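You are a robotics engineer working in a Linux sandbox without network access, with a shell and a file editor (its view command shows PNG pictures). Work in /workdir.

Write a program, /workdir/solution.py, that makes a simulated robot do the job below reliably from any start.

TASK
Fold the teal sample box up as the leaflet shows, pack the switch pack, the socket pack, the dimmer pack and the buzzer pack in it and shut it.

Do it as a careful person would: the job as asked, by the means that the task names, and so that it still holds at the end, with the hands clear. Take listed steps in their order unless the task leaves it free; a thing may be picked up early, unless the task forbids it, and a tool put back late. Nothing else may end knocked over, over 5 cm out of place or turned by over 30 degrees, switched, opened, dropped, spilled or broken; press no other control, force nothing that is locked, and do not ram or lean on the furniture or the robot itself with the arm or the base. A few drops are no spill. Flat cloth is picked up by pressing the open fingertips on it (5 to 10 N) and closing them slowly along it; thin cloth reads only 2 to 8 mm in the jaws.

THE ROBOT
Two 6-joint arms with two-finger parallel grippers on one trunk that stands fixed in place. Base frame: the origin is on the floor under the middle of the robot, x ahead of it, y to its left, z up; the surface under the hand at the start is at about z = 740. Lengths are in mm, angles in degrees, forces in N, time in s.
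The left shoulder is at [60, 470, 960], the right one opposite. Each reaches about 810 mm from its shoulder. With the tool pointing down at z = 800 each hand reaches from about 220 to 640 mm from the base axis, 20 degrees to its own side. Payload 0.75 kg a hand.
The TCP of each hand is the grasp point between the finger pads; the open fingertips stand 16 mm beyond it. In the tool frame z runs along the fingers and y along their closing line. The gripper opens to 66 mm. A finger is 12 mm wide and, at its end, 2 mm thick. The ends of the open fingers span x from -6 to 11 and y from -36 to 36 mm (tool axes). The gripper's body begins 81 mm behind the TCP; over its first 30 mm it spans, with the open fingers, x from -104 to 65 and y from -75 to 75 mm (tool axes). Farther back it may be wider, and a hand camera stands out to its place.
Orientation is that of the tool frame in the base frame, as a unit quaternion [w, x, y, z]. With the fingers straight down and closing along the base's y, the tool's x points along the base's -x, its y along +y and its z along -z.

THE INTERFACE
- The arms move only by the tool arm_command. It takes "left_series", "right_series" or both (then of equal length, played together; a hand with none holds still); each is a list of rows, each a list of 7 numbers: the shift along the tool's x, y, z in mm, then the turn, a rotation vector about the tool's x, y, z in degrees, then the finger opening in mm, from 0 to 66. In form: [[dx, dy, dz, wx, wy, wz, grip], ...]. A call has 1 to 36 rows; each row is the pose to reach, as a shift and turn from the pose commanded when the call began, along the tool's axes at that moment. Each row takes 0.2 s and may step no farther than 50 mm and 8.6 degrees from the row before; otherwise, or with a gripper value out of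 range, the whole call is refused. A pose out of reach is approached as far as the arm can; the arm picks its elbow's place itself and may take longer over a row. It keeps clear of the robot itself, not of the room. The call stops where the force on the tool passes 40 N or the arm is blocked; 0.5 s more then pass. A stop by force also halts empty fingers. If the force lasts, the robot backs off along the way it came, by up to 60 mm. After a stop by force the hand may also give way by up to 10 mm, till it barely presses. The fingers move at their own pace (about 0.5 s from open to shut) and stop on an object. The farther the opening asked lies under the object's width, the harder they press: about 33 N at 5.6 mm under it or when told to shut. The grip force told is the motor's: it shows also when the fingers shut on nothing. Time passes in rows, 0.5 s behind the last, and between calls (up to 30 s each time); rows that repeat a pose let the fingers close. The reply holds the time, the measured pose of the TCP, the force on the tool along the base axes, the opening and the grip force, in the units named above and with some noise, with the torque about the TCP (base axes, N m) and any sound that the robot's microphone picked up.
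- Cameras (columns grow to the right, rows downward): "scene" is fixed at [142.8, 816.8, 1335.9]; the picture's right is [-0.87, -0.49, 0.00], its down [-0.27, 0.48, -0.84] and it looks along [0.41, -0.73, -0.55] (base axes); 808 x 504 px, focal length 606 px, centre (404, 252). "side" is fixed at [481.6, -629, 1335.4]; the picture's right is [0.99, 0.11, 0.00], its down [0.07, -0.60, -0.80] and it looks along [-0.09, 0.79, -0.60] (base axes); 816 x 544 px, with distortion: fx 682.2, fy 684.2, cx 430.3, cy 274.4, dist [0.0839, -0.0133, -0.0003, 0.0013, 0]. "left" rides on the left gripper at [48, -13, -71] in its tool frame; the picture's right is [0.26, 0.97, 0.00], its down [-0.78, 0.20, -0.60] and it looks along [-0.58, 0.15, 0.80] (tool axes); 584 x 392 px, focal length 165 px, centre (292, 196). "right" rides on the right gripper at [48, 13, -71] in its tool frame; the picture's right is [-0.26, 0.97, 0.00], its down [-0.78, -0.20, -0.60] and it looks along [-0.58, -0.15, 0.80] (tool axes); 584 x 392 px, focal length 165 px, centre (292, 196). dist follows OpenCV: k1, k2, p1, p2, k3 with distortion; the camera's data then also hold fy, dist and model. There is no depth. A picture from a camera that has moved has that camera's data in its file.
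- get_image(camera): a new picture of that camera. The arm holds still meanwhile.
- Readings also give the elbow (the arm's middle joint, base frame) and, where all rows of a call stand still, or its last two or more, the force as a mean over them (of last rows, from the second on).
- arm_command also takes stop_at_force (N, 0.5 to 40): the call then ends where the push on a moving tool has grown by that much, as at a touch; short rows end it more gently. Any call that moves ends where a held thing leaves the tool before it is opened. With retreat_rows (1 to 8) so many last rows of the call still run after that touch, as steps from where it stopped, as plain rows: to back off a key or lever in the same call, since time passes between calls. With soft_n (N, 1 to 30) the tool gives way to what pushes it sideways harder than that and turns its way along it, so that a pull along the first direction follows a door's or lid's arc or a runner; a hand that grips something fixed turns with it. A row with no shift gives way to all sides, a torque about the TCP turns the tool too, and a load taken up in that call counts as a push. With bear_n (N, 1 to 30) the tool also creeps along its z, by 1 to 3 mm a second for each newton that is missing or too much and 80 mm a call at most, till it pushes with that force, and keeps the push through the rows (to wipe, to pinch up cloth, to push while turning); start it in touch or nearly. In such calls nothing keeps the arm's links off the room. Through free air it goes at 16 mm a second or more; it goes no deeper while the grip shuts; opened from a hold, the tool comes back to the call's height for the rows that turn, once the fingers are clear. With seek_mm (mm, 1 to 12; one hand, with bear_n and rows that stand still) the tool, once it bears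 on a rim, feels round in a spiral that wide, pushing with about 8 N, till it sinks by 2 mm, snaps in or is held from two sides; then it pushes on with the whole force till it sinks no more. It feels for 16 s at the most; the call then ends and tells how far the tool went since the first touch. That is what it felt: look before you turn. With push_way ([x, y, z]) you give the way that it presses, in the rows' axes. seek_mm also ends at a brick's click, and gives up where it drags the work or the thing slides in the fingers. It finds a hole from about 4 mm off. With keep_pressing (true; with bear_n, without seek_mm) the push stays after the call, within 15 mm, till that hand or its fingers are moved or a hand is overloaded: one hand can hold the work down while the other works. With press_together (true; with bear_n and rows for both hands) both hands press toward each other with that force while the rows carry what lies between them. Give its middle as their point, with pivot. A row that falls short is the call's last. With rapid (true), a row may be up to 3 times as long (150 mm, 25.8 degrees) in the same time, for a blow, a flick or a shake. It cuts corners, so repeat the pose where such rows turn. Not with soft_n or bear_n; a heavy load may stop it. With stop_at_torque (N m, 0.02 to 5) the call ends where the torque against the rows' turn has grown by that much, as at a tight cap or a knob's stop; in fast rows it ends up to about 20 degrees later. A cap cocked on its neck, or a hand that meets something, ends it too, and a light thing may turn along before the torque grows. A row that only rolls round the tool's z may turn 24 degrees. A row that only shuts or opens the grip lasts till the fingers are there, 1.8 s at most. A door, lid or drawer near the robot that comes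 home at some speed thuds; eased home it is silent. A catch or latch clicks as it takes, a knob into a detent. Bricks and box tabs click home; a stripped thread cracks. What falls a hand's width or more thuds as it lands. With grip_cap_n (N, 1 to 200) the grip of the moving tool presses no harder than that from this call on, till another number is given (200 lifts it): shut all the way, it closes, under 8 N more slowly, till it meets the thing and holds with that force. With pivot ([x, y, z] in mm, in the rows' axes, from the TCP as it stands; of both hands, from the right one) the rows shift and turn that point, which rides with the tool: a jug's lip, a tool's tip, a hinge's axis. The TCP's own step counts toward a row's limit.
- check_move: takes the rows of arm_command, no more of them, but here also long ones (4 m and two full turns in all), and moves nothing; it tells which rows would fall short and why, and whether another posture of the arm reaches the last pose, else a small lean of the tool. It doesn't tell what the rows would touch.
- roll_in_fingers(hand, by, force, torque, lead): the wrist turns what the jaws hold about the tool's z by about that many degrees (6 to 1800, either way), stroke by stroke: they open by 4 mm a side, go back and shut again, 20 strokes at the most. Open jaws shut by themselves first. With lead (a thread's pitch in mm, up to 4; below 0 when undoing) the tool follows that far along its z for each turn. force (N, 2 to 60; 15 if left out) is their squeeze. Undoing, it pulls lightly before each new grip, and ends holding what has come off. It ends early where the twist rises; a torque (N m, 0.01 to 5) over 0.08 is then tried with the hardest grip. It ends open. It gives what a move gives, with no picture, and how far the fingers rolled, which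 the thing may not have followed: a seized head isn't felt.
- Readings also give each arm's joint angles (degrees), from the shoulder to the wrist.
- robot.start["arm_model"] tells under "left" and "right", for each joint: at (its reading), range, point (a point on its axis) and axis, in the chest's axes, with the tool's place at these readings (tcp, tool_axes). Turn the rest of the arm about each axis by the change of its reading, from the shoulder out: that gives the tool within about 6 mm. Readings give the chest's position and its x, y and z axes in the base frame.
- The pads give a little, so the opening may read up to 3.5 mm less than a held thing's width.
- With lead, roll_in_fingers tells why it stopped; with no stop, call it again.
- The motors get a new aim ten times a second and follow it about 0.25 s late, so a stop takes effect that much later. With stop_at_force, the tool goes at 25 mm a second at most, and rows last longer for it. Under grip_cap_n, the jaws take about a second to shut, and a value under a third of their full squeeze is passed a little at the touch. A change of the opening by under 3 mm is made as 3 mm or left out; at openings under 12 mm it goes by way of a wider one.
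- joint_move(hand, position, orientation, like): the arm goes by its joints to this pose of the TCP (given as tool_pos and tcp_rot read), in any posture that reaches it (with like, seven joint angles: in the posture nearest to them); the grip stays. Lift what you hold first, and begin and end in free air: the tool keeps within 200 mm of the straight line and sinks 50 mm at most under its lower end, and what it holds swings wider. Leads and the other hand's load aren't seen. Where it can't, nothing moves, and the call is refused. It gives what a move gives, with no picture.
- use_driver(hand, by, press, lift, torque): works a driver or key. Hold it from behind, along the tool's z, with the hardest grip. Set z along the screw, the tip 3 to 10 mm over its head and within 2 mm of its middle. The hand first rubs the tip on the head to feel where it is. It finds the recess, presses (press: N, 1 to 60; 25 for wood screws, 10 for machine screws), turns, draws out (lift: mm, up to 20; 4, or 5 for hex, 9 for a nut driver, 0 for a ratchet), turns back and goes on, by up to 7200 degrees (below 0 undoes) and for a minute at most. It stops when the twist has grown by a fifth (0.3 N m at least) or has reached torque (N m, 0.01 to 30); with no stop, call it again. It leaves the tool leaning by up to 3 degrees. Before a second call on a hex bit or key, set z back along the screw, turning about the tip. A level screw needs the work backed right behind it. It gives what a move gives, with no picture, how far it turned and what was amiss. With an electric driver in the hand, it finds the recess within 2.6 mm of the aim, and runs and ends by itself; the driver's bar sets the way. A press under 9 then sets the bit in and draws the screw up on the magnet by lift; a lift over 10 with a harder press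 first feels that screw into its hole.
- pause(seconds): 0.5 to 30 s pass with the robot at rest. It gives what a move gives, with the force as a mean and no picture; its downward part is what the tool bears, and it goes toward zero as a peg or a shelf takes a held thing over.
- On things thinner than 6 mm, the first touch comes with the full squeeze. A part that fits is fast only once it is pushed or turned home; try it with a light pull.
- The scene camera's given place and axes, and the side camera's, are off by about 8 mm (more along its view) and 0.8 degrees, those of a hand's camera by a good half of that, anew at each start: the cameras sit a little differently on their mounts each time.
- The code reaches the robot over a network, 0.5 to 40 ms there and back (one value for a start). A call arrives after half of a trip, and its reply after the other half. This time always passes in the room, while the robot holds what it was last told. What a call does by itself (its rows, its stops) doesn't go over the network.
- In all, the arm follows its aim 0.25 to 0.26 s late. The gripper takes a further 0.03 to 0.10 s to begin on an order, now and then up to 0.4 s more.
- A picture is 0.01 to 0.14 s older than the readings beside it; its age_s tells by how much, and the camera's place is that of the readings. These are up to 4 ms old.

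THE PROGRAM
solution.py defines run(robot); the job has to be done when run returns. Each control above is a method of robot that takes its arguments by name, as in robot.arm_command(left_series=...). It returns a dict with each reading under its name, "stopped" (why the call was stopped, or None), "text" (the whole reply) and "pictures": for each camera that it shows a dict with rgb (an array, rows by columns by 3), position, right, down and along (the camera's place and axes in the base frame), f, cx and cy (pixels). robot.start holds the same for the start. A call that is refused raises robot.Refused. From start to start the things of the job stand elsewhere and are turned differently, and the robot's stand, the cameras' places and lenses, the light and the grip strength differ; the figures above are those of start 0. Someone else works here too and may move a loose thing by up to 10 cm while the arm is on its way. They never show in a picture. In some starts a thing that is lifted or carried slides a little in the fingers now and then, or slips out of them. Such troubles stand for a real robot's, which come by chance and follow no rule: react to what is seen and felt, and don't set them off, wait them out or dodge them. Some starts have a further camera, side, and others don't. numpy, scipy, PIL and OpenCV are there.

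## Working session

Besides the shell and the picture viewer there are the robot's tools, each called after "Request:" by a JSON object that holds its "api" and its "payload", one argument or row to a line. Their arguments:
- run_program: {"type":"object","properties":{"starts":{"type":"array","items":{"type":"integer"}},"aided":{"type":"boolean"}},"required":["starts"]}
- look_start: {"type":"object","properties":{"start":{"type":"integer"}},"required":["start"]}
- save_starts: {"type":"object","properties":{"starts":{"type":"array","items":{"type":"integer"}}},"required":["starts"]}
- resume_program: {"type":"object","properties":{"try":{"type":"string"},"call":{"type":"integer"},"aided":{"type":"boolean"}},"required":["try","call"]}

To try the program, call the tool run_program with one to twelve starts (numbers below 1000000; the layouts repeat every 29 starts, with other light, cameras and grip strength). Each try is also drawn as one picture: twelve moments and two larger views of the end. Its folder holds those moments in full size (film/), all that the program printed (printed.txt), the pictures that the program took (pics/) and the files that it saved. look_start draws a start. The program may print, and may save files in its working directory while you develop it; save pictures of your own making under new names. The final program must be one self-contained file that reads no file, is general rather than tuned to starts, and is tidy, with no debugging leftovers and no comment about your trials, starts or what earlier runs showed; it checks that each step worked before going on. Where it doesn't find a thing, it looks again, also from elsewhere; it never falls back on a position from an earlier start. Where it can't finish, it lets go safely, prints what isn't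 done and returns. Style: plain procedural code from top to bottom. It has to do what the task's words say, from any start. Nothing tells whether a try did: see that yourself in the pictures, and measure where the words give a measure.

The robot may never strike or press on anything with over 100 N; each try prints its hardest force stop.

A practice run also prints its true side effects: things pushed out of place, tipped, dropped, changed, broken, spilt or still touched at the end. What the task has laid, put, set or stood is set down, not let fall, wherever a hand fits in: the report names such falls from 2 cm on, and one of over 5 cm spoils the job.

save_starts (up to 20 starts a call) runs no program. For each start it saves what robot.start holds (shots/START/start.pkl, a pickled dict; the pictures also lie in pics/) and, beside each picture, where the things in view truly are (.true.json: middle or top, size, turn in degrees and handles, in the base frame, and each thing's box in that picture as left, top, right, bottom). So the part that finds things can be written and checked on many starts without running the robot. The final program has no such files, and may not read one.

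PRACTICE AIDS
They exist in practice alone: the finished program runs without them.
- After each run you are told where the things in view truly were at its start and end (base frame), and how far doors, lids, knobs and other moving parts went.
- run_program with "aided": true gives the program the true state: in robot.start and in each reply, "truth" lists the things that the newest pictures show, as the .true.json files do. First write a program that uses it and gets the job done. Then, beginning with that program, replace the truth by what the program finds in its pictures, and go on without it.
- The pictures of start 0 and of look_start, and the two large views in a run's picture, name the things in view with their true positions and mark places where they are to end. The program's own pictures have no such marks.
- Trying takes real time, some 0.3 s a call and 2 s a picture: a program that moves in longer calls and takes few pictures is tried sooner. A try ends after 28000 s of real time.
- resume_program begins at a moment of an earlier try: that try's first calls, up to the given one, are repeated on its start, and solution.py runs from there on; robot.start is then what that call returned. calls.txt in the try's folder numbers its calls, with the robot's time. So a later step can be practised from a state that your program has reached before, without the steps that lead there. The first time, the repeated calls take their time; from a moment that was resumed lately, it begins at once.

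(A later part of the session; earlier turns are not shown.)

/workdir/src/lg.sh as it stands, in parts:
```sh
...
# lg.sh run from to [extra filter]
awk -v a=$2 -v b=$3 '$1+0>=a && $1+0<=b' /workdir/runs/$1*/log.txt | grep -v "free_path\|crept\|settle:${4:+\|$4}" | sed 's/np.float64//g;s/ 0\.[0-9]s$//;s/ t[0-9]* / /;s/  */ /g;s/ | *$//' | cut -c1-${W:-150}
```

View /workdir/tmp/a.png

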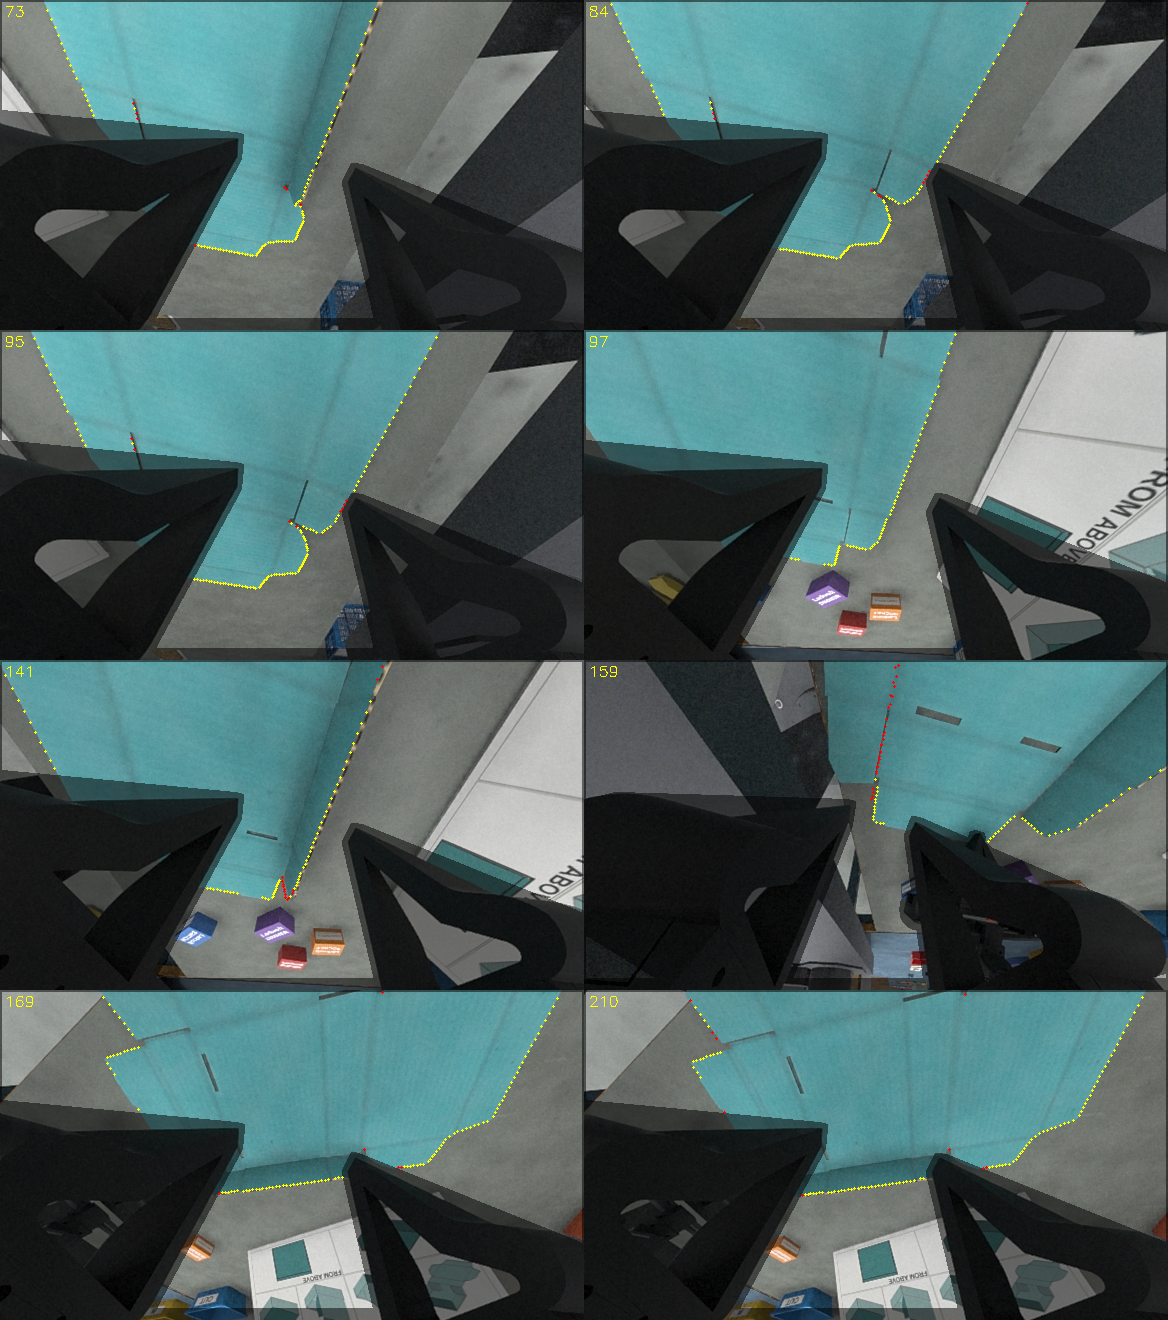

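Request:
{"api": "run_program", "payload": {
  "starts": [16,6,1,22],
  "aided": true
}}

```text
start 16: the program ran to its end; ended at 671 s after 410 calls; force stops 0; side effects: none; picture: runs/050_start16/film.png
truly, at the start (base frame, mm): teal sample box middle [423.0, 178.0, 741.0], turned 14.0 degrees; switch pack middle [312.0, -122.0, 755.0], turned -141.0 degrees; teal sample box inside top [422.0, 179.0, 743.0], turned 14.0 degrees; socket pack middle [529.0, -322.0, 755.0], turned -31.0 degrees; dimmer pack middle [405.0, -119.0, 755.0], turned 99.0 degrees; buzzer pack middle [434.0, -339.0, 755.0], turned 89.0 degrees; teal sample box left front ear middle [340.0, 59.0, 741.0], turned to -0.0 degrees (shut 90.0, open 0.0); teal sample box left side middle [317.0, 151.0, 741.0], turned to -0.0 degrees (shut 90.0, open 0.0); teal sample box front wall middle [446.0, 86.0, 741.0], turned to -0.0 degrees (shut 90.0, open 0.0); teal sample box left back ear middle [294.0, 242.0, 741.0], turned to 0.0 degrees (shut 90.0, open 0.0); teal sample box wall top middle [453.0, 59.0, 741.0], turned to -0.0 degrees (shut 90.0, open 0.0); teal sample box inner wall middle [460.0, 32.0, 741.0], turned to -0.0 degrees (shut 90.0, open 0.0); teal sample box back wall middle [399.0, 269.0, 741.0], turned to -0.0 degrees (shut 90.0, open 0.0); teal sample box left lid wing middle [282.0, 334.0, 741.0], turned to 0.0 degrees (shut 90.0, open 0.0); teal sample box right front ear middle [552.0, 113.0, 741.0], turned to -0.0 degrees (shut 90.0, open 0.0); teal sample box right side middle [528.0, 205.0, 741.0], turned to -0.0 degrees (shut 90.0, open 0.0)
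truly, at the end (base frame, mm): teal sample box middle [321.0, 143.0, 742.0], turned -2.0 degrees; switch pack middle [317.0, -155.0, 755.0], turned -150.0 degrees; teal sample box inside top [321.0, 144.0, 743.0], turned -2.0 degrees; socket pack middle [529.0, -322.0, 755.0], turned -31.0 degrees; dimmer pack middle [405.0, -119.0, 755.0], turned 99.0 degrees; buzzer pack middle [434.0, -339.0, 755.0], turned 89.0 degrees; teal sample box lid middle [327.0, 326.0, 742.0], turned to 0.0 degrees (shut 90.0, open 0.0); teal sample box left back ear middle [262.0, 212.0, 771.0], turned to 87.6 degrees (shut 90.0, open 0.0); teal sample box left lid wing middle [229.0, 332.0, 742.0], turned to 0.0 degrees (shut 90.0, open 0.0); teal sample box lid flap middle [330.0, 410.0, 742.0], turned to 0.2 degrees (shut 90.0, open 0.0); teal sample box right back ear middle [385.0, 215.0, 770.0], turned to 70.9 degrees (shut 90.0, open 0.0); teal sample box back wall middle [324.0, 237.0, 742.0], turned to -0.0 degrees (shut 90.0, open 0.0); teal sample box right lid wing middle [425.0, 325.0, 742.0], turned to 0.1 degrees (shut 90.0, open 0.0); teal sample box left side middle [232.0, 146.0, 766.0], turned to 79.1 degrees (shut 90.0, open 0.0); teal sample box right side middle [409.0, 140.0, 766.0], turned to 81.0 degrees (shut 90.0, open 0.0); teal sample box left front ear middle [258.0, 76.0, 772.0], turned to 83.3 degrees (shut 90.0, open 0.0)
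truly, parts that move: teal sample box left front ear turns from 90 (shut) to 0 (open) degrees: -0 at the start, -9.6 to 149.2 on the way, 83.3 at the end; teal sample box left side turns from 90 (shut) to 0 (open) degrees: -0 at the start, -0 to 139.5 on the way, 79.1 at the end; teal sample box front wall turns from 90 (shut) to 0 (open) degrees: -0 at the start, -11.4 to 94.5 on the way, 47.2 at the end; teal sample box left back ear turns from 90 (shut) to 0 (open) degrees: 0 at the start, -9.6 to 158.2 on the way, 87.6 at the end; teal sample box wall top turns from 90 (shut) to 0 (open) degrees: -0 at the start, -0.2 to 35.8 on the way, 15.7 at the end; teal sample box inner wall turns from 90 (shut) to 0 (open) degrees: -0 at the start, -0.1 to 93.8 on the way, 49.2 at the end; teal sample box back wall turns from 90 (shut) to 0 (open) degrees: -0 at the start, -1.2 to 2.8 on the way, -0 at the end; teal sample box left lid wing turns from 90 (shut) to 0 (open) degrees: 0 at the start, 0 to 0 on the way, 0 at the end
0:26/66s 1:190/281s 2:214/334s 3:246/404s 4:263/449s 5:281/496s 6:381/628s Stopped: the front wall's tabs do not click home. Not done: seat its tabs.
cpu 32 LS=79 RS=81 LF=83 LB=88 RB=71 BW=-0 LID=0 LW=0 RW=0 FL=0

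start 6: the program ran to its end; ended at 600 s after 375 calls; force stops 3, the hardest at 46 N; side effects: none; picture: runs/050_start6/film.png
truly, at the start (base frame, mm): teal sample box middle [391.0, 158.0, 741.0], turned -6.0 degrees; switch pack middle [304.0, -107.0, 755.0], turned -132.0 degrees; teal sample box inside top [391.0, 160.0, 743.0], turned -6.0 degrees; socket pack middle [544.0, -120.0, 755.0], turned -177.0 degrees; dimmer pack middle [444.0, -75.0, 755.0], turned 42.0 degrees; buzzer pack middle [485.0, -195.0, 755.0], turned -10.0 degrees; teal sample box left side middle [283.0, 170.0, 741.0], turned to -0.0 degrees (shut 90.0, open 0.0); teal sample box left front ear middle [272.0, 76.0, 741.0], turned to -0.0 degrees (shut 90.0, open 0.0); teal sample box front wall middle [381.0, 65.0, 741.0], turned to -0.0 degrees (shut 90.0, open 0.0); teal sample box inner wall middle [375.0, 9.0, 741.0], turned to -0.0 degrees (shut 90.0, open 0.0); teal sample box left back ear middle [293.0, 264.0, 741.0], turned to 0.0 degrees (shut 90.0, open 0.0); teal sample box wall top middle [378.0, 36.0, 741.0], turned to -0.0 degrees (shut 90.0, open 0.0); teal sample box back wall middle [401.0, 252.0, 741.0], turned to -0.0 degrees (shut 90.0, open 0.0); teal sample box right side middle [500.0, 146.0, 741.0], turned to -0.0 degrees (shut 90.0, open 0.0); teal sample box right front ear middle [489.0, 52.0, 741.0], turned to -0.0 degrees (shut 90.0, open 0.0); teal sample box left lid wing middle [314.0, 354.0, 741.0], turned to 0.0 degrees (shut 90.0, open 0.0)
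truly, at the end (base frame, mm): teal sample box middle [321.0, 127.0, 742.0], turned 15.0 degrees; switch pack middle [304.0, -107.0, 755.0], turned -132.0 degrees; teal sample box inside top [320.0, 128.0, 743.0], turned 15.0 degrees; socket pack middle [544.0, -120.0, 755.0], turned -177.0 degrees; dimmer pack middle [444.0, -75.0, 755.0], turned 42.0 degrees; buzzer pack middle [485.0, -195.0, 755.0], turned -10.0 degrees; teal sample box lid middle [272.0, 303.0, 742.0], turned to 0.0 degrees (shut 90.0, open 0.0); teal sample box lid flap middle [250.0, 385.0, 742.0], turned to 0.3 degrees (shut 90.0, open 0.0); teal sample box right lid wing middle [366.0, 332.0, 742.0], turned to 0.0 degrees (shut 90.0, open 0.0); teal sample box right back ear middle [359.0, 208.0, 769.0], turned to 85.2 degrees (shut 90.0, open 0.0); teal sample box back wall middle [296.0, 217.0, 741.0], turned to -0.0 degrees (shut 90.0, open 0.0); teal sample box left back ear middle [245.0, 175.0, 771.0], turned to 87.3 degrees (shut 90.0, open 0.0); teal sample box left lid wing middle [176.0, 280.0, 742.0], turned to 0.0 degrees (shut 90.0, open 0.0); teal sample box right side middle [404.0, 150.0, 767.0], turned to 84.2 degrees (shut 90.0, open 0.0); teal sample box left side middle [236.0, 103.0, 766.0], turned to 80.8 degrees (shut 90.0, open 0.0); teal sample box inner wall middle [342.0, 48.0, 797.0], turned to 69.7 degrees (shut 90.0, open 0.0)
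truly, parts that move: teal sample box left side turns from 90 (shut) to 0 (open) degrees: -0 at the start, -0 to 140.6 on the way, 80.8 at the end; teal sample box left front ear turns from 90 (shut) to 0 (open) degrees: -0 at the start, -11.4 to 151.1 on the way, 83.7 at the end; teal sample box front wall turns from 90 (shut) to 0 (open) degrees: -0 at the start, -13 to 91.2 on the way, 48.4 at the end; teal sample box inner wall turns from 90 (shut) to 0 (open) degrees: -0 at the start, -0 to 119.2 on the way, 69.7 at the end; teal sample box left back ear turns from 90 (shut) to 0 (open) degrees: 0 at the start, -11.5 to 158.7 on the way, 87.3 at the end; teal sample box wall top turns from 90 (shut) to 0 (open) degrees: -0 at the start, -0.2 to 60.4 on the way, 34.1 at the end; teal sample box back wall turns from 90 (shut) to 0 (open) degrees: -0 at the start, -2 to 2.4 on the way, -0 at the end; teal sample box right side turns from 90 (shut) to 0 (open) degrees: -0 at the start, -0 to 144.6 on the way, 84.2 at the end
0:28/69s 1:200/308s 2:218/349s 3:236/387s 4:256/435s 5:266/463s 6:343/563s Stopped: the front wall's tabs do not click home. Not done: seat its tabs.
cpu 30 LS=81 RS=84 LB=87 RB=85 IW=70 BW=-0 LID=0 LW=0 RW=0 FL=0

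start 1: the program ran to its end; ended at 701 s after 423 calls; force stops 3, the hardest at 40 N; side effects: none; picture: runs/050_start1/film.png
truly, at the start (base frame, mm): teal sample box middle [368.0, 171.0, 741.0], turned -19.0 degrees; switch pack middle [454.0, -152.0, 755.0], turned -85.0 degrees; teal sample box inside top [368.0, 172.0, 743.0], turned -19.0 degrees; socket pack middle [346.0, -218.0, 755.0], turned -96.0 degrees; dimmer pack middle [400.0, -311.0, 755.0], turned -65.0 degrees; buzzer pack middle [342.0, -131.0, 755.0], turned -145.0 degrees; teal sample box inner wall middle [318.0, 28.0, 741.0], turned to -0.0 degrees (shut 90.0, open 0.0); teal sample box wall top middle [327.0, 55.0, 741.0], turned to -0.0 degrees (shut 90.0, open 0.0); teal sample box front wall middle [337.0, 82.0, 741.0], turned to -0.0 degrees (shut 90.0, open 0.0); teal sample box left front ear middle [233.0, 117.0, 741.0], turned to -0.0 degrees (shut 90.0, open 0.0); teal sample box right front ear middle [439.0, 45.0, 741.0], turned to -0.0 degrees (shut 90.0, open 0.0); teal sample box left side middle [265.0, 207.0, 741.0], turned to -0.0 degrees (shut 90.0, open 0.0); teal sample box right side middle [471.0, 134.0, 741.0], turned to -0.0 degrees (shut 90.0, open 0.0); teal sample box back wall middle [399.0, 260.0, 741.0], turned to -0.0 degrees (shut 90.0, open 0.0); teal sample box left back ear middle [296.0, 295.0, 741.0], turned to 0.0 degrees (shut 90.0, open 0.0); teal sample box right back ear middle [501.0, 223.0, 741.0], turned to 0.0 degrees (shut 90.0, open 0.0)
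truly, at the end (base frame, mm): teal sample box middle [327.0, 119.0, 742.0], turned 15.0 degrees; switch pack middle [454.0, -152.0, 755.0], turned -85.0 degrees; teal sample box inside top [327.0, 120.0, 743.0], turned 15.0 degrees; socket pack middle [346.0, -218.0, 755.0], turned -96.0 degrees; dimmer pack middle [400.0, -311.0, 755.0], turned -65.0 degrees; buzzer pack middle [342.0, -131.0, 755.0], turned -145.0 degrees; teal sample box lid middle [281.0, 296.0, 742.0], turned to -0.0 degrees (shut 90.0, open 0.0); teal sample box lid flap middle [260.0, 378.0, 742.0], turned to 0.7 degrees (shut 90.0, open 0.0); teal sample box right lid wing middle [375.0, 324.0, 742.0], turned to 0.0 degrees (shut 90.0, open 0.0); teal sample box right back ear middle [368.0, 199.0, 770.0], turned to 87.3 degrees (shut 90.0, open 0.0); teal sample box back wall middle [304.0, 210.0, 742.0], turned to 0.0 degrees (shut 90.0, open 0.0); teal sample box left back ear middle [252.0, 168.0, 771.0], turned to 87.3 degrees (shut 90.0, open 0.0); teal sample box left lid wing middle [185.0, 274.0, 742.0], turned to 0.0 degrees (shut 90.0, open 0.0); teal sample box right side middle [412.0, 141.0, 766.0], turned to 81.8 degrees (shut 90.0, open 0.0); teal sample box left side middle [242.0, 96.0, 766.0], turned to 79.9 degrees (shut 90.0, open 0.0); teal sample box inner wall middle [347.0, 43.0, 798.0], turned to 70.7 degrees (shut 90.0, open 0.0)
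truly, parts that move: teal sample box inner wall turns from 90 (shut) to 0 (open) degrees: -0 at the start, -1.6 to 121.2 on the way, 70.7 at the end; teal sample box wall top turns from 90 (shut) to 0 (open) degrees: -0 at the start, -0.2 to 58.4 on the way, 32.1 at the end; teal sample box front wall turns from 90 (shut) to 0 (open) degrees: -0 at the start, -10.3 to 91.6 on the way, 51.8 at the end; teal sample box left front ear turns from 90 (shut) to 0 (open) degrees: -0 at the start, -12.1 to 149.6 on the way, 86.6 at the end; teal sample box right front ear turns from 90 (shut) to 0 (open) degrees: -0 at the start, -17.9 to 151.8 on the way, 87.6 at the end; teal sample box left side turns from 90 (shut) to 0 (open) degrees: -0 at the start, -0 to 140.1 on the way, 79.9 at the end; teal sample box right side turns from 90 (shut) to 0 (open) degrees: -0 at the start, -0 to 143.2 on the way, 81.8 at the end; teal sample box back wall turns from 90 (shut) to 0 (open) degrees: -0 at the start, -1.6 to 2.4 on the way, 0 at the end
0:28/70s 1:211/326s 2:237/382s 3:266/445s 4:291/499s 5:308/544s Stopped: the right hand is blocked. Not done: roll the front wall over; seat its tabs.
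cpu 34 LS=80 RS=82 LB=87 RB=87 IW=71 BW=0 LID=-0 LW=0 RW=0 FL=1

start 22: the program ran to its end; ended at 642 s after 398 calls; force stops 4, the hardest at 46 N; side effects: none; picture: runs/050_start22/film.png
truly, at the start (base frame, mm): teal sample box middle [428.0, 41.0, 741.0], turned 14.0 degrees; switch pack middle [501.0, -218.0, 755.0], turned -112.0 degrees; teal sample box inside top [428.0, 43.0, 743.0], turned 14.0 degrees; socket pack middle [313.0, -176.0, 755.0], turned 165.0 degrees; dimmer pack middle [417.0, -245.0, 755.0], turned -53.0 degrees; buzzer pack middle [458.0, -336.0, 755.0], turned -139.0 degrees; teal sample box left side middle [322.0, 14.0, 741.0], turned to -0.0 degrees (shut 90.0, open 0.0); teal sample box left back ear middle [299.0, 105.0, 741.0], turned to 0.0 degrees (shut 90.0, open 0.0); teal sample box left front ear middle [346.0, -78.0, 741.0], turned to -0.0 degrees (shut 90.0, open 0.0); teal sample box back wall middle [405.0, 133.0, 741.0], turned to -0.0 degrees (shut 90.0, open 0.0); teal sample box front wall middle [452.0, -50.0, 741.0], turned to -0.0 degrees (shut 90.0, open 0.0); teal sample box left lid wing middle [287.0, 197.0, 741.0], turned to 0.0 degrees (shut 90.0, open 0.0); teal sample box wall top middle [459.0, -78.0, 741.0], turned to -0.0 degrees (shut 90.0, open 0.0); teal sample box inner wall middle [466.0, -105.0, 741.0], turned to -0.0 degrees (shut 90.0, open 0.0); teal sample box lid middle [383.0, 219.0, 741.0], turned to -0.0 degrees (shut 90.0, open 0.0); teal sample box right side middle [534.0, 68.0, 741.0], turned to -0.0 degrees (shut 90.0, open 0.0)
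truly, at the end (base frame, mm): teal sample box middle [329.0, 120.0, 742.0], turned 0.0 degrees; switch pack middle [501.0, -218.0, 755.0], turned -112.0 degrees; teal sample box inside top [329.0, 122.0, 743.0], turned 0.0 degrees; socket pack middle [313.0, -176.0, 755.0], turned 165.0 degrees; dimmer pack middle [417.0, -245.0, 755.0], turned -53.0 degrees; buzzer pack middle [458.0, -336.0, 755.0], turned -139.0 degrees; teal sample box lid middle [329.0, 304.0, 742.0], turned to -0.0 degrees (shut 90.0, open 0.0); teal sample box lid flap middle [329.0, 388.0, 742.0], turned to 0.1 degrees (shut 90.0, open 0.0); teal sample box left lid wing middle [230.0, 306.0, 742.0], turned to 0.1 degrees (shut 90.0, open 0.0); teal sample box left back ear middle [269.0, 188.0, 770.0], turned to 85.6 degrees (shut 90.0, open 0.0); teal sample box back wall middle [329.0, 215.0, 742.0], turned to 0.0 degrees (shut 90.0, open 0.0); teal sample box right back ear middle [389.0, 190.0, 770.0], turned to 81.1 degrees (shut 90.0, open 0.0); teal sample box right lid wing middle [427.0, 307.0, 742.0], turned to 0.1 degrees (shut 90.0, open 0.0); teal sample box left side middle [241.0, 120.0, 766.0], turned to 81.4 degrees (shut 90.0, open 0.0); teal sample box right side middle [417.0, 120.0, 766.0], turned to 81.5 degrees (shut 90.0, open 0.0); teal sample box inner wall middle [329.0, 43.0, 799.0], turned to 70.2 degrees (shut 90.0, open 0.0)
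truly, parts that move: teal sample box left side turns from 90 (shut) to 0 (open) degrees: -0 at the start, -0 to 141.1 on the way, 81.4 at the end; teal sample box left back ear turns from 90 (shut) to 0 (open) degrees: 0 at the start, -12.5 to 158.4 on the way, 85.6 at the end; teal sample box left front ear turns from 90 (shut) to 0 (open) degrees: -0 at the start, -12.5 to 158.4 on the way, 86.1 at the end; teal sample box back wall turns from 90 (shut) to 0 (open) degrees: -0 at the start, -1.1 to 1.8 on the way, 0 at the end; teal sample box front wall turns from 90 (shut) to 0 (open) degrees: -0 at the start, -6.3 to 92.7 on the way, 52.7 at the end; teal sample box left lid wing turns from 90 (shut) to 0 (open) degrees: 0 at the start, 0 to 0.1 on the way, 0.1 at the end; teal sample box wall top turns from 90 (shut) to 0 (open) degrees: -0 at the start, -0.2 to 58.4 on the way, 31.7 at the end; teal sample box inner wall turns from 90 (shut) to 0 (open) degrees: -0 at the start, -0 to 121.5 on the way, 70.2 at the end
0:29/75s 1:228/347s 2:246/383s 3:274/442s 4:284/471s 5:303/519s 6:366/605s Stopped: the front wall's tabs do not click home. Not done: seat its tabs.
cpu 34 LS=81 RS=82 LB=86 RB=81 IW=70 BW=0 LID=-0 LW=0 RW=0 FL=0
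```

```bash
cd /workdir/runs; grep -h arm_errors 050*/log.txt | sed 's/np.float64//;s/array//g' | cut -c1-200 | head -8
```

```text
28 t70  arm_errors (43, (2.8), ([351.3, 141.7, -20.2, 361.6, 170.6, -19.1]), ([ 1. ,  0.1,  0.2, -2.4,  1.2,  1.8]), ([ 0.7,  0.4, -0.2, -1.9,  1.1, -1. ])) 0.4s
26 t66  arm_errors (71, (18.4), ([431.1, 202.4,  17.3, 423.3, 176.9,  14.4]), ([-0.7, -0.1,  0. ,  2.3, -0.3, -3.5]), ([ 0.7,  0.5, -0.2, -2.7, -0.2,  1.3])) 0.6s
26 t66  arm_errors (69, (18.6), ([422.5, 176.6,  14.3, 423.6, 176.6,  14.4]), ([-0.7,  0. , -0.1,  2.3, -0.2, -3.6]), ([ 0.7,  0.5, -0.2, -2.7, -0.2,  1.3])) 0.4s
26 t66  arm_errors (70, (18.7), ([423.1, 177. ,  14.4, 423.6, 176.9,  14.5]), ([-0.8, -0. , -0. ,  2.3, -0.3, -3.5]), ([ 0.7,  0.5, -0.3, -2.6, -0.2,  1.3])) 0.5s
26 t66  arm_errors (69, (19.0), ([423.1, 176.8,  14.4, 423.7, 176.8,  14.5]), ([-0.8,  0. , -0.1,  2.3, -0.3, -3.5]), ([ 0.7,  0.5, -0.2, -2.6, -0.2,  1.2])) 0.5s
26 t66  arm_errors (69, (18.3), ([422.8, 176.9,  14.4, 423.4, 176.7,  14.4]), ([-0.7, -0. , -0. ,  2.3, -0.3, -3.5]), ([ 0.8,  0.5, -0.2, -2.6, -0.2,  1.4])) 0.5s
26 t66  arm_errors (69, (18.6), ([423.1, 176.9,  14.4, 424. , 177.2,  14.5]), ([-0.8,  0. , -0.1,  2.3, -0.3, -3.5]), ([ 0.8,  0.5, -0.2, -2.7, -0.2,  1.3])) 0.5s
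26 t66  arm_errors (69, (18.5), ([423.5, 176.8,  14.4, 423.8, 177.4,  14.5]), ([-0.8, -0. , -0. ,  2.3, -0.3, -3.5]), ([ 0.7,  0.5, -0.2, -2.7, -0.2,  1.3])) 0.5s
```

```bash
cd /workdir; wc -l src/*.py
```

```text
   211 src/a_base.py
   132 src/b_move.py
   225 src/c_model.py
   371 src/d_see.py
    41 src/dry.py
   305 src/e_plan.py
   216 src/f_find.py
   445 src/g_skill.py
    35 src/h_main.py
     9 src/mk.py
    24 src/rv.py
    25 src/study.py
    72 src/z_dev.py
  2111 total
```

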